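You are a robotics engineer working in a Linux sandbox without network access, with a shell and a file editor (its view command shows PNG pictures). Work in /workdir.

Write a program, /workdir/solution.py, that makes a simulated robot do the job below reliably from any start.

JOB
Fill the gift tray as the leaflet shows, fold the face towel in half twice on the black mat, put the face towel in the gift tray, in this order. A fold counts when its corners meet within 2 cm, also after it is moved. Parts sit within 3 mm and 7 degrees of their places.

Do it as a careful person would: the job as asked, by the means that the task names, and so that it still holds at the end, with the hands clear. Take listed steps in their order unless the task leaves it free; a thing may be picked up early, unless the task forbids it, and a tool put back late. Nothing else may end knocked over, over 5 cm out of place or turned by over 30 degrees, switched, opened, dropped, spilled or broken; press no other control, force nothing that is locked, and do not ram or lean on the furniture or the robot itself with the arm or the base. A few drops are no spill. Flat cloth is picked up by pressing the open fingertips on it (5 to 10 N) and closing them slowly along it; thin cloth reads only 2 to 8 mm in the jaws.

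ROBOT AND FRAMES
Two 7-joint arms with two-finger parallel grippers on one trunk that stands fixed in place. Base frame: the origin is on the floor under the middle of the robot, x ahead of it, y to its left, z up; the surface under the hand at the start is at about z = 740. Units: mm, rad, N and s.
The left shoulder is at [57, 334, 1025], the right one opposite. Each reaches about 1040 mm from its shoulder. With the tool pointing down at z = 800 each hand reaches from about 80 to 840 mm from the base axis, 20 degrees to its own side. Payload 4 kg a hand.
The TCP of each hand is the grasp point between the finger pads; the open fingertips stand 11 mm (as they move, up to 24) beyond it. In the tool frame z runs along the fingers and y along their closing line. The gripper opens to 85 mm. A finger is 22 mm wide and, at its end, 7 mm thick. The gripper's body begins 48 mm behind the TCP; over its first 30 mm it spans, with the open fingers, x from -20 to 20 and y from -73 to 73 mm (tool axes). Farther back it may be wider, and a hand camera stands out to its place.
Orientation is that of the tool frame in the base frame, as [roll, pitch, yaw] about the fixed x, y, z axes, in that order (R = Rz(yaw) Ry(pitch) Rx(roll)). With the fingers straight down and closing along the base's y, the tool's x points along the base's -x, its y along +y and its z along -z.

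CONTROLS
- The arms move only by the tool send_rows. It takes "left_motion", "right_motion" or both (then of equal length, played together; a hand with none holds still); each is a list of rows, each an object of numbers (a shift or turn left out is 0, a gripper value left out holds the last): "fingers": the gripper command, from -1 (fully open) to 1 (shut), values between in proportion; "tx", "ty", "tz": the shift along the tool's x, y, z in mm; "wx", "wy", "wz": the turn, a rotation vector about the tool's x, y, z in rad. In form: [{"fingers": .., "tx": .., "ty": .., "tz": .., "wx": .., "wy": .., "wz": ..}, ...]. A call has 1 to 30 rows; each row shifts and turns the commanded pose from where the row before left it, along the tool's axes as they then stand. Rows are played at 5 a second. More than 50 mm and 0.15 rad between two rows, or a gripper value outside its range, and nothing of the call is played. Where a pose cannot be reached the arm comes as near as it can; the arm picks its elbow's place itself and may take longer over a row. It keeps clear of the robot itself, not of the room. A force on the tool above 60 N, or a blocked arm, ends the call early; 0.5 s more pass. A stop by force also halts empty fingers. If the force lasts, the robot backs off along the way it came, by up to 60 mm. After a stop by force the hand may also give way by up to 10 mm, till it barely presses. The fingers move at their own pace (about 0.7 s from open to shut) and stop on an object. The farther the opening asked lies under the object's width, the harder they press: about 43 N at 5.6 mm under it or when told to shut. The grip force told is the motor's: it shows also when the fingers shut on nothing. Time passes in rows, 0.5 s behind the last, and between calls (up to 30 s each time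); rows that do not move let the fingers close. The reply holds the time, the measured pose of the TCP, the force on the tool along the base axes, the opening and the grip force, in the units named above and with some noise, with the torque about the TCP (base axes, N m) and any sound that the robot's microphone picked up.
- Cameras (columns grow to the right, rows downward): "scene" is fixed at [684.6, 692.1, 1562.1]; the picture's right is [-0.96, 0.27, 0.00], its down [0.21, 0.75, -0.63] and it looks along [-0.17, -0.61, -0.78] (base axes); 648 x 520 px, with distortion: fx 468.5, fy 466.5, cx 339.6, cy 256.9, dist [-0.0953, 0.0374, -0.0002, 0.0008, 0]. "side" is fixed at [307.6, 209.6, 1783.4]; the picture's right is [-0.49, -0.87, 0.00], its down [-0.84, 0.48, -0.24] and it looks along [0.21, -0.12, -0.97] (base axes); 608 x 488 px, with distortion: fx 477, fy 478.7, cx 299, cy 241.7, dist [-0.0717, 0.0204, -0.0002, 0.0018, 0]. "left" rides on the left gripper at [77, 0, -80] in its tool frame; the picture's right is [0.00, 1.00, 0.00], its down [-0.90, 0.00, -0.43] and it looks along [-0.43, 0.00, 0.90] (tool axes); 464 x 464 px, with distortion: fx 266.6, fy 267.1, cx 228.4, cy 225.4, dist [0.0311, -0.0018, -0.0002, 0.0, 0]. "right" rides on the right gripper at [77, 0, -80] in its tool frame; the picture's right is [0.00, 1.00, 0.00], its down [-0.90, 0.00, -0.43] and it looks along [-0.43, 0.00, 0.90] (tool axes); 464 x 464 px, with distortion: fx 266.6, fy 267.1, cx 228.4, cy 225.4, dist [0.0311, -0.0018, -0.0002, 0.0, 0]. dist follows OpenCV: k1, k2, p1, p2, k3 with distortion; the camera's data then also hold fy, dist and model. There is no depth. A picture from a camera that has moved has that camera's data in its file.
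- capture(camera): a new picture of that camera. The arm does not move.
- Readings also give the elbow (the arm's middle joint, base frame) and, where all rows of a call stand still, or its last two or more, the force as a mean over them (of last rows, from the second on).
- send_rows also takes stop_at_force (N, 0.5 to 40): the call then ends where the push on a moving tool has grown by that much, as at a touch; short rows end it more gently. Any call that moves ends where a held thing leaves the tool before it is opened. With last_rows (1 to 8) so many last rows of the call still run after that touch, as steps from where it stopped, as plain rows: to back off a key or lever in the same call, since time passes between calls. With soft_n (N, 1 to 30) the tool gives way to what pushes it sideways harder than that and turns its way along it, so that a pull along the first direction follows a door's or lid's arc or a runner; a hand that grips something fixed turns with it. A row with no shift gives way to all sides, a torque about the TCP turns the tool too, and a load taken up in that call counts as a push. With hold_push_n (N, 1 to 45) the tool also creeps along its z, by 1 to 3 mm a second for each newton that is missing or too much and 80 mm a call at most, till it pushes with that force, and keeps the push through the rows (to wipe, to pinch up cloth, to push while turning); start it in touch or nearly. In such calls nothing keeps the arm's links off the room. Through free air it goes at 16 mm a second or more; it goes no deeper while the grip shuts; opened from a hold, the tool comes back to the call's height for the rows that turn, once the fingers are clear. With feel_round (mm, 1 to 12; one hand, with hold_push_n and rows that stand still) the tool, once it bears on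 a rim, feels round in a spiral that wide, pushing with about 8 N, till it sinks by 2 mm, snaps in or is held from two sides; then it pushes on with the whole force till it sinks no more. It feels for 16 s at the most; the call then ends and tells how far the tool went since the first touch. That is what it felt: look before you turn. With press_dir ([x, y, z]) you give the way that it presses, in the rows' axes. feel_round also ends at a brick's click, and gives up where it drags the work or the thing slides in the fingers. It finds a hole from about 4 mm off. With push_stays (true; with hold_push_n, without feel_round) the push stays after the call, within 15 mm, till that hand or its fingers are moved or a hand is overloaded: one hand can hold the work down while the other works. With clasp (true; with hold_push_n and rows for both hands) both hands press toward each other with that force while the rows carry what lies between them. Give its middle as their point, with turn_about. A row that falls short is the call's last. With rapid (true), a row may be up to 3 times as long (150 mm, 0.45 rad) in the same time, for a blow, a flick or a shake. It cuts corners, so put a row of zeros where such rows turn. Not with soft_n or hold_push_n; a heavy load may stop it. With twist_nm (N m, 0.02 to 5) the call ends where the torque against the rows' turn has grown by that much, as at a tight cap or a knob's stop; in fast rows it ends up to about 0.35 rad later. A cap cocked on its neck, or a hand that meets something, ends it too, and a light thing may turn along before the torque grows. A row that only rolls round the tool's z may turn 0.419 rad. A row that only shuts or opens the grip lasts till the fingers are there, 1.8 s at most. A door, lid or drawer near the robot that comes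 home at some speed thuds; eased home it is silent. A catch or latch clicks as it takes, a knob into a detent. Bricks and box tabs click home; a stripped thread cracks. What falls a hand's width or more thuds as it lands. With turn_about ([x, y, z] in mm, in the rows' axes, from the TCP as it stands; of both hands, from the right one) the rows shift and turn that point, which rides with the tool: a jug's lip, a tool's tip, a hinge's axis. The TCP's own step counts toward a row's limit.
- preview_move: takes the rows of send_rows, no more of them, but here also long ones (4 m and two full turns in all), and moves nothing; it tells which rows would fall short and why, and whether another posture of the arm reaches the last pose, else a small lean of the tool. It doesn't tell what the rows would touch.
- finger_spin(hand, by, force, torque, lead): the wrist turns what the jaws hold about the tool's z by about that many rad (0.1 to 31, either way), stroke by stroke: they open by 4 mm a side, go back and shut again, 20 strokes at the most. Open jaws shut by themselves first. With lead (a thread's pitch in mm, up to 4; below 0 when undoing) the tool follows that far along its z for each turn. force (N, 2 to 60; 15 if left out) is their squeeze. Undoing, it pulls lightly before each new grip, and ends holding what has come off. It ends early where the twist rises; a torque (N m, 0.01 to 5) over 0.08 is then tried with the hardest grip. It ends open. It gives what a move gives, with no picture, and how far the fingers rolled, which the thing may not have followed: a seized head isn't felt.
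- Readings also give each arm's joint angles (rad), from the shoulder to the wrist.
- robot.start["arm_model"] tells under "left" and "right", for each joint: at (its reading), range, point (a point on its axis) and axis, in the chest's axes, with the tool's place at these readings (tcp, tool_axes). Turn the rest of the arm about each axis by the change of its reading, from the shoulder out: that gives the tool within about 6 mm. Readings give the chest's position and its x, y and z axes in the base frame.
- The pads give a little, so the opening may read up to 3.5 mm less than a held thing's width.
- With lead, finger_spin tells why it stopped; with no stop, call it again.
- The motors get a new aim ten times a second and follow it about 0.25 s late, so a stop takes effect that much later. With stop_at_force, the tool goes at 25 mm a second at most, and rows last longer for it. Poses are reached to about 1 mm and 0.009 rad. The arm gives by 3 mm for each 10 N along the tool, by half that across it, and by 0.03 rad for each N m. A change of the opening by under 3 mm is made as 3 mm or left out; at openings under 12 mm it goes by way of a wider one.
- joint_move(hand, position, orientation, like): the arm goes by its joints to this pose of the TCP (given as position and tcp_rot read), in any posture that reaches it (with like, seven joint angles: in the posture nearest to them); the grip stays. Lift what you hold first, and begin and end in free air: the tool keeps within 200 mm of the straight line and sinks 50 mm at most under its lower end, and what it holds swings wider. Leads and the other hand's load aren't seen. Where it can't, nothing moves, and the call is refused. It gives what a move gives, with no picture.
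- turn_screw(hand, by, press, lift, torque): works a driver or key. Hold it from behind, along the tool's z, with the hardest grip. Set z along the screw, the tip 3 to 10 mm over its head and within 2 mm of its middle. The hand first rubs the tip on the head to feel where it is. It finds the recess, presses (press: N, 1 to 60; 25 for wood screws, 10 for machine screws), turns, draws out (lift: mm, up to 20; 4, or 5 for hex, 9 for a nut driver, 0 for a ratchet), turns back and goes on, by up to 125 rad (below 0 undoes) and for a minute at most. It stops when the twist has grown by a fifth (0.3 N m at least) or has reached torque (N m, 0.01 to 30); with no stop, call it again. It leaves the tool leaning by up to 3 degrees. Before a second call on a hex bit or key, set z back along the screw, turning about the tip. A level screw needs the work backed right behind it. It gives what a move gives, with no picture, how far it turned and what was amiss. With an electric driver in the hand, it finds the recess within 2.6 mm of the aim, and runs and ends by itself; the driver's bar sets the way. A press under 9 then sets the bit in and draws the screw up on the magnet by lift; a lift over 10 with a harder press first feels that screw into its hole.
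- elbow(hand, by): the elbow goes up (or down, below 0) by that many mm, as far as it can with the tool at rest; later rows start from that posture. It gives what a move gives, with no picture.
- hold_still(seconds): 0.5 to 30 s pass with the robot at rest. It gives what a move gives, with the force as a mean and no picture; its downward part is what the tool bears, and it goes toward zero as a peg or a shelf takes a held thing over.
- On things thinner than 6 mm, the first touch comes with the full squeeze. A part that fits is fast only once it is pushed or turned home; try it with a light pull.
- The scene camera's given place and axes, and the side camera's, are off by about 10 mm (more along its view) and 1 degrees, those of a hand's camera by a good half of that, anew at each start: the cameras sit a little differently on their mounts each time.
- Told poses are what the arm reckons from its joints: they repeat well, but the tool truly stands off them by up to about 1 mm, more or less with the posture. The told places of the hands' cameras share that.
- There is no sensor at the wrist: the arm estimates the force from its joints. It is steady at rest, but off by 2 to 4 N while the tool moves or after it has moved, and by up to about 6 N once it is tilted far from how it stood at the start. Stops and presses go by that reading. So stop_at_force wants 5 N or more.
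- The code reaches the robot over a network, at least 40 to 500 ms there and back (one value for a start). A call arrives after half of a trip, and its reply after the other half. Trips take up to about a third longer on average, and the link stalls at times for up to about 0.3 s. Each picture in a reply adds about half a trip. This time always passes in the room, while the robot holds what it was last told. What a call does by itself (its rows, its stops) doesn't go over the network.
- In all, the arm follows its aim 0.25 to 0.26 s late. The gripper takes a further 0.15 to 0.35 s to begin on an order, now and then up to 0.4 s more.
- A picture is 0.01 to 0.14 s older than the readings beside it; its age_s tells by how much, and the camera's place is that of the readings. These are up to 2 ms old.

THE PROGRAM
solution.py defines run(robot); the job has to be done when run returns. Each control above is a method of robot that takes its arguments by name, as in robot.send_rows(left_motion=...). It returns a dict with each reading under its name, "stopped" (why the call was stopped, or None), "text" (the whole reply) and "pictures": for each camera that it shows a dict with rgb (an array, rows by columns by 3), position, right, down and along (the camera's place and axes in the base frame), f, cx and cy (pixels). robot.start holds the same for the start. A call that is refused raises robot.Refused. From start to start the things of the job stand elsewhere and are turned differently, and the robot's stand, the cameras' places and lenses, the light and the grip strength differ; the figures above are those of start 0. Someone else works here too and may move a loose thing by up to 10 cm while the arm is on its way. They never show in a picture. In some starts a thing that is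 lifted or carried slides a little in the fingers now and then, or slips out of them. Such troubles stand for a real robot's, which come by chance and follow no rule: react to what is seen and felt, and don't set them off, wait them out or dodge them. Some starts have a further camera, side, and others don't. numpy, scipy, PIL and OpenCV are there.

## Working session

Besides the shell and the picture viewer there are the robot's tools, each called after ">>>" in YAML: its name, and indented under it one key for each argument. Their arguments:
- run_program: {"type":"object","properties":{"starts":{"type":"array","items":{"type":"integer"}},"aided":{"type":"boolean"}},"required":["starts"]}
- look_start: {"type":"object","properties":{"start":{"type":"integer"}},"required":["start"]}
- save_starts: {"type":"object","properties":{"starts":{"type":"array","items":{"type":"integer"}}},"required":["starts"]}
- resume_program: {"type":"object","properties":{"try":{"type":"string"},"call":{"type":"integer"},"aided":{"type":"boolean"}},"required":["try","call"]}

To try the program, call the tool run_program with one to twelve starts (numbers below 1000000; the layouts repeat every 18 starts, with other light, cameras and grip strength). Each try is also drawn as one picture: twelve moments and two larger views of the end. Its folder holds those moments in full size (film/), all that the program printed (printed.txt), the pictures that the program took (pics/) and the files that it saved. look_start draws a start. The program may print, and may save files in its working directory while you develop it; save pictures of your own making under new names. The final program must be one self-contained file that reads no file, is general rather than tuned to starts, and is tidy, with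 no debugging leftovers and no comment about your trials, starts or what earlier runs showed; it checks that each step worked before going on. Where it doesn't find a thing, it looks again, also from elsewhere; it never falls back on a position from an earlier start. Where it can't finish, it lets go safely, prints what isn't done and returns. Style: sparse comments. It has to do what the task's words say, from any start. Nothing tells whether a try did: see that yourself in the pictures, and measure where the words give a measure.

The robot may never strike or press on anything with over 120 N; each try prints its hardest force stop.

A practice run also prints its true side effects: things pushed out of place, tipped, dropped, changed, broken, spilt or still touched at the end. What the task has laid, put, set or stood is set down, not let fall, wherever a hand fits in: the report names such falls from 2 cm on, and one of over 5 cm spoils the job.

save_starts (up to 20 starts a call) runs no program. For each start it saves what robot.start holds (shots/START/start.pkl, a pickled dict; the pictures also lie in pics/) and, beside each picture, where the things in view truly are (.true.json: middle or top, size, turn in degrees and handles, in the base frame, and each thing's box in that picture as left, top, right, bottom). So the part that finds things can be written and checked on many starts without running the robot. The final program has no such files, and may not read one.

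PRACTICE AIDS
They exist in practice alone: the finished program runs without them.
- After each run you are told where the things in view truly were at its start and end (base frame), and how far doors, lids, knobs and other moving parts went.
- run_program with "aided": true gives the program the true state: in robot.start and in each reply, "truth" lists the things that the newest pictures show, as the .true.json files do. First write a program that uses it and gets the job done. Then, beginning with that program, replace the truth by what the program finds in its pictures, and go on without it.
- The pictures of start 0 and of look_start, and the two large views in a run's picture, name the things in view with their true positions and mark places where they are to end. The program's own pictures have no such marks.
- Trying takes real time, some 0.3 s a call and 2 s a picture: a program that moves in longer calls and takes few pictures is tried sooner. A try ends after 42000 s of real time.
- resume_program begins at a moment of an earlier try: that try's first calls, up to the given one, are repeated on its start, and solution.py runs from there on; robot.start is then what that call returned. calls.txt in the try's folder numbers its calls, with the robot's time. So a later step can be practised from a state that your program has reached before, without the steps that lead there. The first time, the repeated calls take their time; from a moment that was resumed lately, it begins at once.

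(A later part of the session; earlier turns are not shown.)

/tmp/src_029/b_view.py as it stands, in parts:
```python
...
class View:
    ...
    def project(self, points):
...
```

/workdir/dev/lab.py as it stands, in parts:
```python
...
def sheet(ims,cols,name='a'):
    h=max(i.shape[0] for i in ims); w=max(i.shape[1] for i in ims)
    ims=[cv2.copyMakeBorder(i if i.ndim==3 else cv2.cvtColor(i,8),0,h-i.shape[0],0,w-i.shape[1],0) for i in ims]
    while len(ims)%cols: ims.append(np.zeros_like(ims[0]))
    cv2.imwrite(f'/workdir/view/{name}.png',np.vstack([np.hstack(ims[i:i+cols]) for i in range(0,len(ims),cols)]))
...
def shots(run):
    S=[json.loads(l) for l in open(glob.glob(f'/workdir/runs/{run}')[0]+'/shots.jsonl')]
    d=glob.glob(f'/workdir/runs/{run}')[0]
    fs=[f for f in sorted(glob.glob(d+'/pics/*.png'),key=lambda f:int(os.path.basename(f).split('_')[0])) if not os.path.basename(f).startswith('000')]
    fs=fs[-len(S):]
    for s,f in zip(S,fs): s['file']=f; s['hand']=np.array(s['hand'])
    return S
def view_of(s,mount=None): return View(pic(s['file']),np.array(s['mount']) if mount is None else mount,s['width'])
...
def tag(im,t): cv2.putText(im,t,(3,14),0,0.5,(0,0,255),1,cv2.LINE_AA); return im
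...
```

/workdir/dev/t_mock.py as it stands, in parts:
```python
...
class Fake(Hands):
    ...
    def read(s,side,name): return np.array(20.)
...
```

```bash
cd /workdir && cat src/e_room.py
```

```text
# ---------------------------------------------------------------- the table

HIGH_Z = 1060.0     # clear of everything on the table
OVER_Z = 915.0      # clear of everything in the work area
# The work area, from the middle of the mat. The leaflet leans back behind it.
AREA_FRONT, AREA_BACK, AREA_LEFT, AREA_RIGHT = -230.0, 205.0, 375.0, -520.0
LEAFLET_LEFT = 220.0
TOWEL_TINT = (39, 80, 0.22, 0.25)


class Table:
    """What is known of the things on the table, and the looking that keeps it up to date."""

    def __init__(self, hands):
        self.hands = hands
        self.mat = self.tray = None
        self.places = {}
        self.filled = []
        self.cloth = np.zeros((0, 2))

    # -- room

    def pocket(self, part):
        """The pose of a part in its pocket."""
        return np.r_[to_base(self.tray, (POCKET_X, part.pocket_y, -POCKET_DEPTH)), self.tray[3:]]

    def floor_at(self, xy):
        local = to_local(self.tray, flat(xy, self.tray[2]))[..., :2]
        in_bay = box_gap(pose((BAY_X, 0), 0), BAY_SIZE, local) < 0
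        return np.where(box_gap(self.tray, TRAY_SIZE, xy) < 0, self.tray[2] - BAY_DEPTH * in_bay,
                        np.where(box_gap(self.mat, MAT_SIZE, xy) < 0, MAT_Z, TABLE_Z))[()]

    def border_gap(self, points, thing=None):
        """Distance of points from what stands round the work area, which widens to take in a thing."""
        x, y, z = np.moveaxis(points - np.r_[self.mat[:2], TABLE_Z], -1, 0)
        back, left, beside = AREA_BACK, AREA_LEFT, LEAFLET_LEFT
        if thing is not None:
            tx, ty = thing[:2] - self.mat[:2]
            left = max(left, ty + 45)
            if tx > back + 50 and ty > 100:
                beside = min(beside, ty - 30)
            elif ty < beside:
                back = max(back, tx + 25)
        leaflet = np.maximum.reduce([0.9 * (back + 0.48 * z - x), y - beside, z - 275])
        return np.minimum.reduce([leaflet, np.maximum(left - y, z - 160), np.maximum(y - AREA_RIGHT, z - 90)])

    def tray_gap(self, points):
        local = to_local(self.tray, points)
        return np.maximum.reduce([box_gap(np.zeros(6), TRAY_SIZE, local[:, :2]), local[:, 2],
                                  -box_gap(pose((BAY_X, 0), 0), BAY_SIZE, local[:, :2])])

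    def gap(self, points, part=None, leeway=0.0):
        """Distance of points from everything but the table and that part."""
        gaps = [self.border_gap(points, self.places.get(part)) + leeway, self.tray_gap(points)]
        gaps += [other.gap(q, points) for other, q in self.places.items() if other is not part]
        if len(self.cloth):
            beside = norm(points[:, None, :2] - self.cloth).min(1)
            gaps.append(np.maximum(beside + 4, points[:, 2] - TABLE_Z - 45))
        return np.min(gaps, 0)

    # -- looking

    def outlook(self, side, xy, z=HIGH_Z, yaw=0.0, back=0.0):
        """A pose to look from, lifted until the hand is clear of what stands round the work area."""
        yaw = nearest_yaw(side, xy, yaw)
        place = np.asarray(xy) - back * heading(yaw)
        q = pose(place, z, nearest_yaw(side, place, yaw))
        while q[2] < HIGH_Z and self.border_gap(to_base(leaned(side, q), gripper_points(OPEN))).min() < 12:
            q = raised(q, 20)
        return q

    def look_from(self, goals, height=OVER_Z):
        self.hands.travel(goals, height, dict.fromkeys((side for side in goals if not self.hands.holds(side)), OPEN), 80)
        return {side: self.hands.look(side) for side in goals}

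    def make_room(self, side, *places):
        """Take the other hand away from where this one is to work."""
        other = OTHER[side]
        least = max(SIGN[other] * place[1] for place in places) + 330
        if SIGN[other] * self.hands.pose(other)[1] < least - 20:
            xy = (min(self.mat[0] - 70, 450), SIGN[other] * max(least, 200))
            self.hands.travel({other: self.outlook(other, xy)}, OVER_Z)

    def survey(self):
        """Find the mat and the tray, and by their edges how the cameras sit on the hands."""
        views = {side: [] for side in SIDES}
        for x, y in ((430, 215), (520, 170), (330, 280), (500, 330)):
            goals = {side: self.outlook(side, (x, y * SIGN[side]), 1130) for side in SIDES}
            for side, view in self.look_from(goals, HIGH_Z).items():
                views[side].append(view)
            self.mat = find_mat(views["left"] + views["right"])
            self.tray = find_tray(views["right"][-1:], self.filled)
            if self.mat is not None and self.tray is not None and self.calibrate():
                return
        raise Trouble("the mat or the tray is not to be seen")

    def calibrate(self):
        views = {side: [] for side in SIDES}
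        pockets = to_base(self.tray, (POCKET_X - 40, 0, 0))[:2]
        turns = azimuth("right", pockets) - np.array([0.1, 1.6, 3.1, 4.6])
        for offset, left_yaw, right_yaw, z in zip(((-60, 230), (60, 200), (0, 200), (150, 230)),
                                                  (0, PI / 2, PI, 0.6), turns, (990, 930, 990, 930)):
            goals = {"left": self.outlook("left", self.mat[:2] + offset, HIGH_Z, left_yaw),
                     "right": self.outlook("right", pockets, z, right_yaw)}
            for side, view in self.look_from(goals).items():
                views[side].append(view)
        mount_spread = (6, 6, 6, 0.012, 0.012, 0.012)
        self.mat, mat_share = fit_outline(views["left"], mat_outline, self.mat, (10, 10, 0.1, 0.05, 1e-4, 1e-4),
                                          (10, 6, 4, 2, 2), mount_spread)
        self.tray, share = fit_outline(views["right"], tray_outline(self.filled),
                                       at_height(self.tray, tray_top(self.mat, self.tray)),
                                       (10, 10, 0.05, 0.05, 0.01, 0.01), (12, 8, 5, 3, 2, 2), mount_spread)
        log("calibrated", self.mat, self.tray, mat_share, share, *self.hands.mount.values())  #D
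        if mat_share < 0.6 or share < 0.75:
            self.hands.mount["left"][:] = self.hands.mount["right"][:] = 0
            return False
        self.spot_parts(views["left"])
        return True

    def follow_tray(self, view, hidden=(), least_share=0.62):
        """Bring the tray's pose up to date from a view. False if it does not show the tray."""
        def fit(start, spread, reaches):
            parts = [part.hull(carried(self.pocket(part), self.tray, start)) for part in self.filled]
            return fit_outline([view.without([*parts, *hidden])], tray_outline(self.filled), start, spread, reaches)

        tray, share = fit(self.tray, (3, 3, 0.02, 0.02, 2e-4, 2e-4), (5, 3, 2))
        if share < least_share and (found := find_tray([view], self.filled)) is not None:
            tray, share = fit(at_height(found, tray_top(self.mat, found)), (3, 3, 0.02, 0.02, 0.005, 0.005), (4, 2, 2))
        log("tray", tray, share, tray_error(tray))  #D
        if share < least_share:
            return False
        self.tray = tray
        self.places.update({part: self.pocket(part) for part in self.filled})
        return True

    def find_tray_again(self):
        for shift in ((0, 0), (-60, 80), (60, -80)):
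            goal = self.outlook("right", self.tray[:2] + shift, 1100, back=40)
            self.make_room("right", goal)
            if self.follow_tray(self.look_from({"right": goal})["right"]):
                return
        raise Trouble("the tray is not to be seen")

    def refresh(self):
        """Look over the whole work area again."""
        goals = {"left": self.outlook("left", self.mat[:2] + (-70, 190), 1080),
                 "right": self.outlook("right", (self.tray[0] - 50, min(self.tray[1], self.mat[1] - 230)))}
        views = list(self.look_from(goals).values())
        if not self.follow_tray(views[1]):
            self.find_tray_again()
        grid = Grid(self.mat[:2] - 330, self.mat[:2] + 330, 6)
        yellow, _ = grid.plan(views, lambda view: view.tint(*TOWEL_TINT), TABLE_Z + 10)
        mask = cv2.morphologyEx((yellow > 0.4).astype(np.uint8), cv2.MORPH_OPEN, np.ones((3, 3)))
        mask[box_gap(self.tray, TRAY_SIZE, grid.xy) < 15] = 0
        self.cloth = grid.xy[::2, ::2][mask[::2, ::2] > 0]
        return views

    # -- parts

    def last_seen(self, part):
        return part.middle(self.places[part])[:2] if part in self.places else None

    def sightings(self, views, part, tilts, known):
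        """(score, pose) of what looks like the part, the likeliest first."""
        seeds = [xy for xy in blob_places(views, part) if AREA_FRONT - 10 < xy[0] - self.mat[0] < 430
                 and AREA_RIGHT + 30 < xy[1] - self.mat[1] < 470]
        if known is not None:
            seeds = [known] + sorted(seeds, key=lambda xy: norm(xy - known))
        found = []
        for xy in seeds[:7]:
            score, q = max((best_shift(views, part, part.resting(stance, xy, self.floor_at(xy)), 15, 3)
                            for stance in part.stances(tilts)), key=lambda item: item[0])
            if score > 0.1:
                score = (score + fit_part(views, part, q)[1]) / 2
                found.append((score - (0 if known is None else min(norm(part.middle(q)[:2] - known), 300) / 1500), q))
        return sorted(found, key=lambda item: -item[0])

    def spot_parts(self, views):
        """Note where the loose parts stand."""
        for part in PARTS:
            if part not in self.filled and is_upright(self.places.get(part, np.zeros(6))):
                for score, q in self.sightings(views, part, [0], self.last_seen(part))[:1]:
                    log("spot", part.name, score, q, error(part, q))  #D
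                    if score > 0.35:
                        self.places[part] = q

    def views_round(self, side, xy, yaws, z=OVER_Z):
        goals = [self.outlook(side, xy, z, yaw, back=55) for yaw in yaws]
        self.make_room(side, *goals)
        return [self.look_from({side: goal})[side] for goal in goals]

    def stance_in(self, views, part, xy):
        """(score, pose) of a part near xy that may stand, lie or lean, also on top of something."""
        floor = self.floor_at(xy)
        tries = [best_shift(views, part, part.resting(stance, xy, floor + lift), 24, 4)
                 for stance in part.stances((0, 0.6, 1.1, PI / 2, 2.0, PI)) for lift in (0, 14, 30)]
        tries.sort(key=lambda item: -item[0])
        kept = []
        for _, q in tries:
            if len(kept) < 7 and all(norm(turn_of(q)[:, 2] - turn_of(other)[:, 2]) > 0.6 or
                                     (part.box and abs(wrap(q[3] - other[3], PI)) > 0.5) for other in kept):
                kept.append(q)
        fits = []
        for q in kept:
            along = [q + np.r_[turn_of(q)[:, 2] * shift, 0, 0, 0] for shift in ([0] if is_upright(q) else range(-21, 22, 7))]
            q = max(along, key=lambda q: fit_part(views, part, q, (3, 3, 3, 0.15, 0.15, 0.15))[1])
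            for _ in range(2):
                q, share = fit_part(views, part, q, (5, 5, 5, 0.2, 0.2, 0.2))
            fits.append(((best_shift(views, part, q, 0, 1)[0] + 2 * share) / 3, q))
        log("   stances", *[f"{s:.2f}/{np.rad2deg(norm(q[4:])):.0f}@{np.rad2deg(angle_of(-q[4:])):.0f}" for s, q in fits])  #D
        return max(fits, key=lambda item: item[0])

    def sits(self, part, views):
        """Whether the views show the part down in its pocket."""
        q = self.pocket(part)
        sunk, proud = (fit_part(views, part, raised(q, lift), (1, 1, 1, 0.01, 0.01, 0.01), True)[1]
                       for lift in (0, POCKET_DEPTH))
        log("   sits", sunk, proud, error(part, q))  #D
        return sunk > max(proud, 0.35)

    def check_pockets(self):
        """Strike off the parts that are no longer seen to sit in their pockets."""
        self.find_tray_again()
        row = to_base(self.tray, (POCKET_X, 0, 0))[:2]
        views = self.views_round("right", row, wrist_yaws("right", row, self.tray[3], PI), 940)
        self.follow_tray(views[-1])
        for part in [part for part in self.filled if not self.sits(part, views)]:
            if not (self.examine(part, self.pocket(part)[:2]) and self.is_seated(part)):
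                self.filled.remove(part)

    def is_seated(self, part):
        miss = self.places[part][:3] - self.pocket(part)[:3]
        return is_upright(self.places[part]) and norm(miss[:2]) < 4 and abs(miss[2]) < 6

    def examine(self, part, xy):
        """Look at a place from three sides. True if the part is there; its pose is then noted."""
        side = min(SIDES, key=lambda side: abs(norm(xy - shoulder(side)[:2]) - 500))
        at_pocket = norm(xy - self.pocket(part)[:2]) < 20
        side = "right" if at_pocket else side
        views = self.views_round(side, xy, azimuth(side, xy) + SIGN[side] * np.array([0.3, 2.1, 4.0]))
        if at_pocket and self.sits(part, views):
            self.places[part] = self.pocket(part)
            return True
        near = [part.middle(q)[:2] for _, q in self.sightings(views, part, (0, PI / 2, PI), xy)]
        score, q = self.stance_in(views, part, next((seen for seen in near if norm(seen - xy) < 90), xy))
        log("examine", part.name, xy, score, q, error(part, q))  #D
        if score > 0.45:
            xy = part.middle(q)[:2]
            standing = is_upright(q) and abs(q[2] - self.floor_at(xy)) < 5
            self.places[part] = pose(xy, self.floor_at(xy), q[3]) if standing else q
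        return score > 0.45

    def search(self, part):
        """Find a part that may have been moved or have fallen over, looking from more and more places."""
        views, tried = self.refresh(), [self.pocket(other)[:2] for other in self.filled]
        known = self.last_seen(part)
        for look in range(10):
            if look:
                offset = np.array([(80, -60)[look % 2], (320, 220, 170)[look % 3]])
                goals = {side: self.outlook(side, self.mat[:2] + offset * (1, SIGN[side]), 1020 if look < 3 else 940,
                                            SIGN[side] * (look * 1.75 % 5.5)) for side in SIDES}
                views = views[-2:] + list(self.look_from(goals).values())
            for score, q in self.sightings(views, part, (0, PI / 2, PI), known)[:3]:
                xy = part.middle(q)[:2]
                log("  sighting", score, xy, error(part, q))  #D
                if score > (0.15 if look > 1 else 0.3) and all(norm(xy - other) > 18 for other in tried):
                    tried.append(xy)
                    if self.examine(part, xy):
                        return
        raise Trouble("it is not to be seen")
```

```bash
cd /workdir && cat src/c_things.py | sed -n 1,175p; python - <<'EOF'
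exec(open('/workdir/dev/lab.py').read())
S=[s for s in shots('030_start27') if 432<s['t']<446 or 470<s['t']<484]
ims=[]
for s in S:
    v=view_of(s); uv=v.project(np.array(s['truth']['roll-on perfume']['centre']))
    ims.append(tag(cv2.resize(cv2.getRectSubPix(cv2.imread(s['file']),(180,180),tuple(map(float,uv))),(360,360)),f"{s['t']}"))
sheet(ims,4)
EOF
```

```text
# ---------------------------------------------------------------- things

@dataclass(frozen=True)
class Part:
    """A gift. Its frame has the origin in the middle of its foot and z along its height."""
    name: str
    profile: tuple      # (height, radius) from foot to top
    tint: tuple         # hue from, hue to, least saturation
    coloured: tuple     # heights between which it has that tint
    faint: float        # how much of the tint shows below them
    hold_from: float    # height of the fingertips on it
    pocket_y: float
    pocket: tuple       # diameter, or length and width
    box: tuple = None   # length and width, if it is not round

    @property
    def height(self):
        return self.profile[-1][0]

    @property
    def radius(self):
        return max(r for _, r in self.profile)

    def gap(self, q, points):
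        """Distance of points from its surface."""
        local = to_local(q, points)
        if self.box:
            side = box_gap(np.zeros(6), self.box, local[..., :2])
        else:
            side = norm(local[..., :2]) - self.radius
        ends = np.abs(local[..., 2] - self.height / 2) - self.height / 2
        return np.hypot(np.maximum(side, 0), np.maximum(ends, 0)) + np.minimum(np.maximum(side, ends), 0)

    def section(self, z):
        if self.box:
            return rectangle(self.box, step=7, inset=2)
        return circle(2 * np.interp(z, *np.transpose(self.profile)), count=20)

    def hull(self, q):
        return to_base(q, np.vstack([flat(self.section(z)[0], z) for z, _ in self.profile]))

    def middle(self, q):
        return to_base(q, (0, 0, self.height / 2))

    def resting(self, q, xy, floor):
        """q moved so that the part's middle is over xy and it touches the floor."""
        return q + np.r_[xy - self.middle(q)[:2], floor - self.hull(q)[:, 2].min(), 0, 0, 0]

    def stances(self, tilts):
        """Poses at the origin for each way in which it can be turned with one of these tilts."""
        for tilt in tilts:
            if self.box:
                period = {0: PI, PI / 2: PI / 2}.get(tilt, 2 * PI)
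                yaws = np.arange(0, period, PI / 8) if tilt <= PI / 2 else []
            else:
                yaws = np.arange(0, 2 * PI, PI / 8) if 0 < tilt < PI else [0.0]
            for yaw in yaws:
                yield pose((0, 0), 0, yaw, tilt * across(heading(yaw)))

    def skin(self):
        """Points of its surface, their normals, and how much of its tint they have."""
        points, normals = [], []
        for z in np.arange(3, self.height, 5.5):
            xy, normal = self.section(z)
            points.append(flat(xy, z))
            normals.append(flat(normal))
        for (z, up), share in product(((0, -1), (self.height, 1)), (0.25, 0.5, 0.7, 0.88)):
            xy = self.section(z)[0] * share
            points.append(flat(xy, z))
            normals.append(flat(xy * 0, up))
        points = np.vstack(points)
        tinted = np.where(points[:, 2] < self.coloured[0], self.faint, points[:, 2] <= self.coloured[1])
        return points, np.vstack(normals), tinted

    def silhouette(self, view, q):
        """Points, tangents and outward directions of its contour in a view."""
        eye = to_local(q, view.eye)
        up = np.array([0.0, 0.0, 1.0])
        pieces, rings = [], []
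        for z, radius in self.profile:
            xy, normal = rectangle(self.box, step=4, inset=0.5) if self.box else circle(2 * radius, count=36)
            rings.append(flat(xy, z))
            pieces.append((rings[-1], flat(across(normal)), flat(normal)))
        for (z0, r0), (z1, r1) in zip(self.profile, self.profile[1:]):
            share = np.linspace(0.1, 0.9, int((z1 - z0) / 3) + 1)[:, None]
            if self.box:
                feet = [np.multiply(self.box, signs) / 2 for signs in product((1, -1), repeat=2)]
            else:
                graze = np.arccos(min(r0 / max(norm(eye[:2]), 1e-3), 1))
                feet = [r0 * heading(angle_of(eye) + side * graze) for side in (1, -1)]
            for foot in feet:
                low, high = np.r_[foot, z0], np.r_[foot * r1 / r0, z1]
                line = low + share * (high - low)
                pieces.append((line, line * 0 + unit(high - low), line * 0 + flat(unit(foot))))
        points, tangents, outward = (np.vstack(column) for column in zip(*pieces))
        outward = outward + 0.3 * up * np.sign(points[:, 2:] - self.height / 2)
        outward = unit(np.cross(tangents, points - eye)) * np.sign(
            np.sum(np.cross(tangents, points - eye) * outward, 1))[:, None]
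        filled = np.zeros(4 * np.array(view.val.shape), np.uint8)
        for pair in zip(rings, rings[1:]):
            corners = np.round(4 * view.project(to_base(q, np.vstack(pair)))).astype(np.int32)
            cv2.fillConvexPoly(filled, cv2.convexHull(corners), 1)
        free = sample(filled, 4 * view.project(to_base(q, points + 0.7 * outward))) == 0
        return points[free], tangents[free], outward[free]


PARTS = (
    Part("face cream jar", ((0, 21), (32, 21), (33, 21.5), (43, 21.4)), (255, 320, 0.15), (32, 44), 0,
         25, 66.7, (42.8,)),
    Part("lip balm", ((0, 8.9), (66.3, 8.9)), (335, 373, 0.25), (48, 67), 0.3, 33, 22.4, (18.7,)),
    Part("wrapped soap", ((0, 25), (50, 25)), (85, 155, 0.12), (0, 50), 0, 27, -8.45, (51.1, 21.6), box=(50, 20)),
    Part("roll-on perfume", ((0, 11), (56, 11), (57, 10.6), (79.5, 10.6)), (214, 250, 0.22), (44, 56), 0.2,
         38, -39.8, (22.8,)),
    Part("serum bottle", ((0, 14), (49, 14), (57, 9), (70, 8.7), (71, 5.5), (86, 5)), (8, 44, 0.45), (42, 70), 0.1,
         28, -74.65, (28.8,)),
)


def match_scores(views, part, q, shifts):
    """How well the part's colour fits at q moved by each of the shifts; NaN where no view shows it."""
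    points, normals, coloured = part.skin()
    turn = turn_of(q)
    total, weights = np.zeros(len(shifts)), np.zeros(len(shifts))
    for view in views:
        placed = to_base(q, points)
        facing = np.maximum(np.sum(normals @ turn.T * unit(view.eye - placed), 1) - 0.1, 0)
        shown = facing > 0
        if not view.sees(placed[shown]).any():
            continue
        rim, _, outward = part.silhouette(view, q)
        around = to_base(q, rim + 4.5 * outward)[::2]
        uv = view.project(np.vstack([placed[shown], around]) + flat(shifts)[:, None])
        tint, clear = sample(view.tint(*part.tint), uv), sample(view.clear, uv)
        count, inner = shown.sum(), facing[shown] * coloured[shown]
        bare = facing[shown] * (coloured[shown] == 0)
        mean = [np.sum(tint[:, span] * clear[:, span] * w, 1) / (np.sum(clear[:, span] * w, 1) + least)
                for span, w, least in ((np.s_[:count], inner, 1), (np.s_[:count], bare, 10), (np.s_[count:], 1, 1))]
        weight = band(clear[:, :count].mean(1), 0.7, 9, 0.4) * inner.sum() ** 2 / norm(view.eye - q[:3])
        total += weight * (mean[0] - 0.4 * mean[1] - 1.2 * mean[2])
        weights += weight
    return np.where(weights > 0, total / np.maximum(weights, 1e-9), np.nan)


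def best_shift(views, part, q, reach, step):
    steps = np.arange(-reach, reach + 0.1, step)
    shifts = np.array(list(product(steps, steps)))
    scores = np.nan_to_num(match_scores(views, part, q, shifts), nan=-1)
    return scores.max(), q + np.r_[shifts[scores.argmax()], 0, 0, 0, 0]


def blob_places(views, part):
    """Rough places of the patches of a part's colour that are about its size."""
    places = []
    for view in views:
        mask = ((view.tint(*part.tint) > 0.4) & (view.clear > 0)).astype(np.uint8)
        _, _, stats, centres = cv2.connectedComponentsWithStats(
            cv2.morphologyEx(mask, cv2.MORPH_CLOSE, np.ones((3, 3))))
        for area, centre in zip(stats[1:, cv2.CC_STAT_AREA], centres[1:]):
            place = view.on_plane(centre, TABLE_Z + np.mean(part.coloured))[0]
            size = area * ((place - view.eye) @ view.axes[2] / view.lens[0, 0]) ** 2
            if area > 3 and 0.015 < size / (2 * part.radius * part.height) < 2.2:
                places.append((size, place[:2]))
    kept = []
    for _, xy in sorted(places, key=lambda item: -item[0]):
        if all(norm(xy - other) > 12 for other in kept):
            kept.append(xy)
    return kept


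def is_upright(q):
    return norm(q[4:]) < 0.2
```

View /workdir/view/a.png

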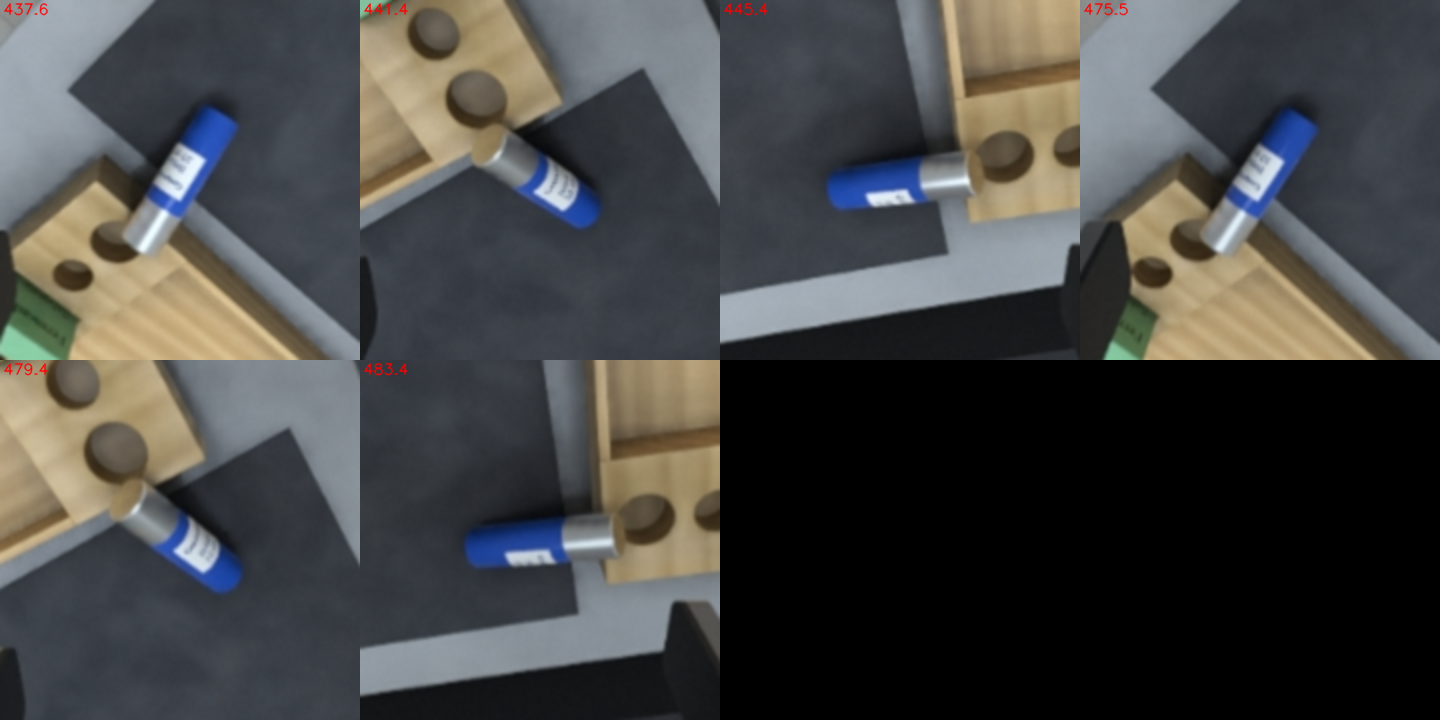

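```bash
cd /workdir && sed -n 175,240p src/c_things.py; grep -n "def fit_outline" -A48 src/b_view.py; cat dev/lab.py | head -40; nproc
```

```text
def fit_part(views, part, q, spread=None, rims_only=False):
    """The pose refined by the part's edges, and the share of them that is seen."""
    def outline(view, at):
        points, tangents, outward = part.silhouette(view, at)
        used = (tangents[:, 2] == 0) & (points[:, 2] > 0) | (not rims_only)
        yield view.rgb, points[used], tangents[used], outward[used]

    if spread is None:
        spread = (5, 5, 0.01, 0.2, 1e-4, 1e-4) if is_upright(q) else (5, 5, 4, 0.15, 0.15, 0.15)
    return fit_outline(views, outline, q, np.multiply(spread, (1, 1, 1, 1 if part.box else 1e-4, 1, 1)), (4, 2.5, 2))


def find_mat(views):
    grid = Grid((150, -450), (950, 550), 5)
    val, seen = grid.plan(views, lambda view: view.val / np.percentile(view.val[view.clear > 0], 85), MAT_Z)
    sat, _ = grid.plan(views, lambda view: view.sat, MAT_Z)
    likeness = np.clip((0.6 - val) / 0.12, -1, 1) * seen * (sat < 0.25)
    score, xy, yaw = find_rectangle(grid, likeness.astype(np.float32), MAT_SIZE, np.arange(-0.3, 0.31, 0.05))
    return pose(xy, MAT_Z, yaw) if score > 0.4 else None


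def mat_outline(view, q):
    points, normals = rectangle(MAT_SIZE, step=8)
    bare = np.max([sample(view.sat, view.project(to_base(q, flat(points + normals * out)))) for out in (-12, 12)], 0)
    points, normals = points[bare < 0.2], normals[bare < 0.2]
    yield view.val, flat(points), flat(across(normals)), flat(normals)


def tray_top(mat, tray):
    """The height of the tray's top, which is a little more where it stands partly on the mat."""
    rim = to_base(tray, flat(rectangle(TRAY_SIZE, step=20)[0]))[:, :2]
    return TABLE_Z + TRAY_HEIGHT + 1.5 * (box_gap(mat, MAT_SIZE, rim) < 0).any()


def tray_outline(filled):
    """The tray's edges for fit_outline, without the pockets of the parts in `filled`."""
    def outline(view, q):
        eye = to_local(q, view.eye)[:2]
        shapes = []
        for size, centre, image in ((TRAY_SIZE, (0, 0), view.rgb), (BAY_SIZE, (BAY_X, 0), view.val)):
            points, normals = rectangle(size, centre, step=10)
            far = np.sum((points - eye) * normals, 1) > 10
            shapes.append((image, points[far], normals[far]))
        for part in PARTS:
            centre = (POCKET_X, part.pocket_y)
            if part not in filled:
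                shapes.append((view.val, *(rectangle(part.pocket, centre, step=4) if part.box
                                           else circle(part.pocket[0], centre))))
        for image, points, normals in shapes:
            yield image, flat(points), flat(across(normals)), flat(normals)

    return outline


def find_tray(views, filled):
    grid = Grid((150, -750), (950, 300), 4)
    top = TABLE_Z + TRAY_HEIGHT
    wood, seen = grid.plan(views, lambda view: view.tint(20, 70, 0.17, 0.2) * band(view.sat, -9, 0.62, 0.1), top - 8)
    score, xy, yaw = find_rectangle(grid, ((2 * wood - 1) * seen).astype(np.float32), TRAY_SIZE,
                                    np.arange(0, PI, 0.05))
    if score < 0.5:
        return None
    fits = [fit_outline(views, tray_outline(filled), pose(xy, top + 1, yaw + flip),
                        (10, 10, 3, 0.05, 0.003, 0.003), (8, 5, 3, 2)) for flip in (0, PI)]
    return max(fits, key=lambda fit: fit[1])[0]
159:def fit_outline(views, outline, start, spread, reaches, mount_spread=None):
160-    """Move a thing's pose until its outline lies on the pictures' edges.
161-
162-    outline(view, pose) yields (image, points, tangents, outward), the vectors in the thing's frame.
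163-    With mount_spread the camera's mount is fitted too. Returns the pose and the share of the
164-    visible outline that lies on an edge.
165-    """
166-    mount = views[0].mount
167-    free = 6 if mount_spread is None else 12
168-    prior = np.r_[start, mount][:free]
169-    scale = np.r_[spread, () if mount_spread is None else mount_spread]
170-    state, visible = np.zeros(free), 0
171-
172-    def apply(x):
173-        values = prior + x * scale
174-        if free > 6:
175-            mount[:] = values[6:]
176-        return values[:6]
177-
178-    def misses(x):
179-        q = apply(x)
180-        return np.concatenate([np.sum((view.project(to_base(q, points)) - edge) * normal, 1)
181-                               for view, points, edge, normal, _ in matches])
182-
183-    for reach in reaches:
184-        q, matches, visible = apply(state), [], 0
185-        turn = turn_of(q)
186-        for view in views:
187-            for image, points, tangents, outward in outline(view, q):
188-                if not len(points):
189-                    continue
190-                placed = to_base(q, points)
191-                edge, normal, strength = find_edges(view, image, placed, tangents @ turn.T,
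192-                                                    outward @ turn.T, reach)
193-                found = strength > 0.025
194-                visible += view.sees(placed).sum()
195-                matches.append((view, points[found], edge[found], normal[found], strength[found]))
196-        if sum(len(match[1]) for match in matches) < 12:
197-            return apply(np.zeros(free)), 0.0
198-        weight = np.sqrt(np.minimum(np.concatenate([match[4] for match in matches]) / 0.1, 1))
199-        soft = reach / 4
200-
201-        def cost(x):
202-            miss = misses(x) / soft
203-            return np.r_[weight * soft * np.sign(miss) * np.sqrt(np.log1p(miss ** 2)), x * 0.7]
204-
205-        state = least_squares(cost, state, method="lm", max_nfev=8 * free).x
206-    return apply(state), float(np.sum(np.abs(misses(state)) < 1.2) / max(visible, 1))
import glob,json,os,pickle,sys,time
from itertools import combinations
for _f in sorted(glob.glob('/workdir/src/*.py')): exec(open(_f).read())
exec(open('/workdir/dev/debug.py').read()); _D['offline']=True; print=_print
np.set_printoptions(precision=2,suppress=True,linewidth=200)
def pic(f):
    p=json.load(open(f[:-4]+'.json')); p['rgb']=cv2.imread(f)[...,::-1].copy(); return p
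def views(run,side,mount,sel=None,**k):
    fs=[f for f in sorted(glob.glob(f'{run}/pics/*_{side}.png')) if not os.path.basename(f).startswith('000')]
    return [View(pic(f),mount,**k) for f in (fs if sel is None else [fs[i] for i in sel])]
def bgr(v): return (np.clip(v.rgb[...,::-1],0,1)*255).astype(np.uint8)
def sheet(ims,cols,name='a'):
    h=max(i.shape[0] for i in ims); w=max(i.shape[1] for i in ims)
    ims=[cv2.copyMakeBorder(i if i.ndim==3 else cv2.cvtColor(i,8),0,h-i.shape[0],0,w-i.shape[1],0) for i in ims]
    while len(ims)%cols: ims.append(np.zeros_like(ims[0]))
    cv2.imwrite(f'/workdir/view/{name}.png',np.vstack([np.hstack(ims[i:i+cols]) for i in range(0,len(ims),cols)]))
def true_tray(T):
    t=T['gift tray']; c=np.array(t['centre']); y=np.deg2rad(t['yaw'])+PI/2
    if heading(y)@(c[:2]-T['gift tray_top']['top'][:2])<0: y+=PI
    return pose(c[:2],c[2]+15,y)
def shots(run):
    S=[json.loads(l) for l in open(glob.glob(f'/workdir/runs/{run}')[0]+'/shots.jsonl')]
    d=glob.glob(f'/workdir/runs/{run}')[0]
    fs=[f for f in sorted(glob.glob(d+'/pics/*.png'),key=lambda f:int(os.path.basename(f).split('_')[0])) if not os.path.basename(f).startswith('000')]
    fs=fs[-len(S):]
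    for s,f in zip(S,fs): s['file']=f; s['hand']=np.array(s['hand'])
    return S
def view_of(s,mount=None): return View(pic(s['file']),np.array(s['mount']) if mount is None else mount,s['width'])
def rot(im): return cv2.rotate(im,cv2.ROTATE_180)
def tag(im,t): cv2.putText(im,t,(3,14),0,0.5,(0,0,255),1,cv2.LINE_AA); return im
def draw_outline(v,o,truth=None,size=464):
    k=size/464; im=cv2.resize(rot(bgr(v)),(size,size),interpolation=cv2.INTER_AREA)
    P=lambda xy,z=CLOTH_Z: np.round((463-v.project(flat(xy,z)))*k).astype(int)
    if o is not None:
      for p,s in zip(P(o.points[::2]),o.seen[::2]): cv2.circle(im,tuple(p),0,(0,160,0) if s else (255,0,255),-1)
      for c in o.corners():
        if c.flaw<9:
            p=P(c.place); cv2.line(im,tuple(p),tuple(P(c.place+c.inward*21)),(255,0,0),1); cv2.putText(im,f'{c.flaw:.1f}',tuple(p+[4,-4]),0,0.42,(255,255,0),1,cv2.LINE_AA)
    if truth and 'face towel' in truth:
        for i,c in enumerate(truth['face towel']['own_corners']):
2
```

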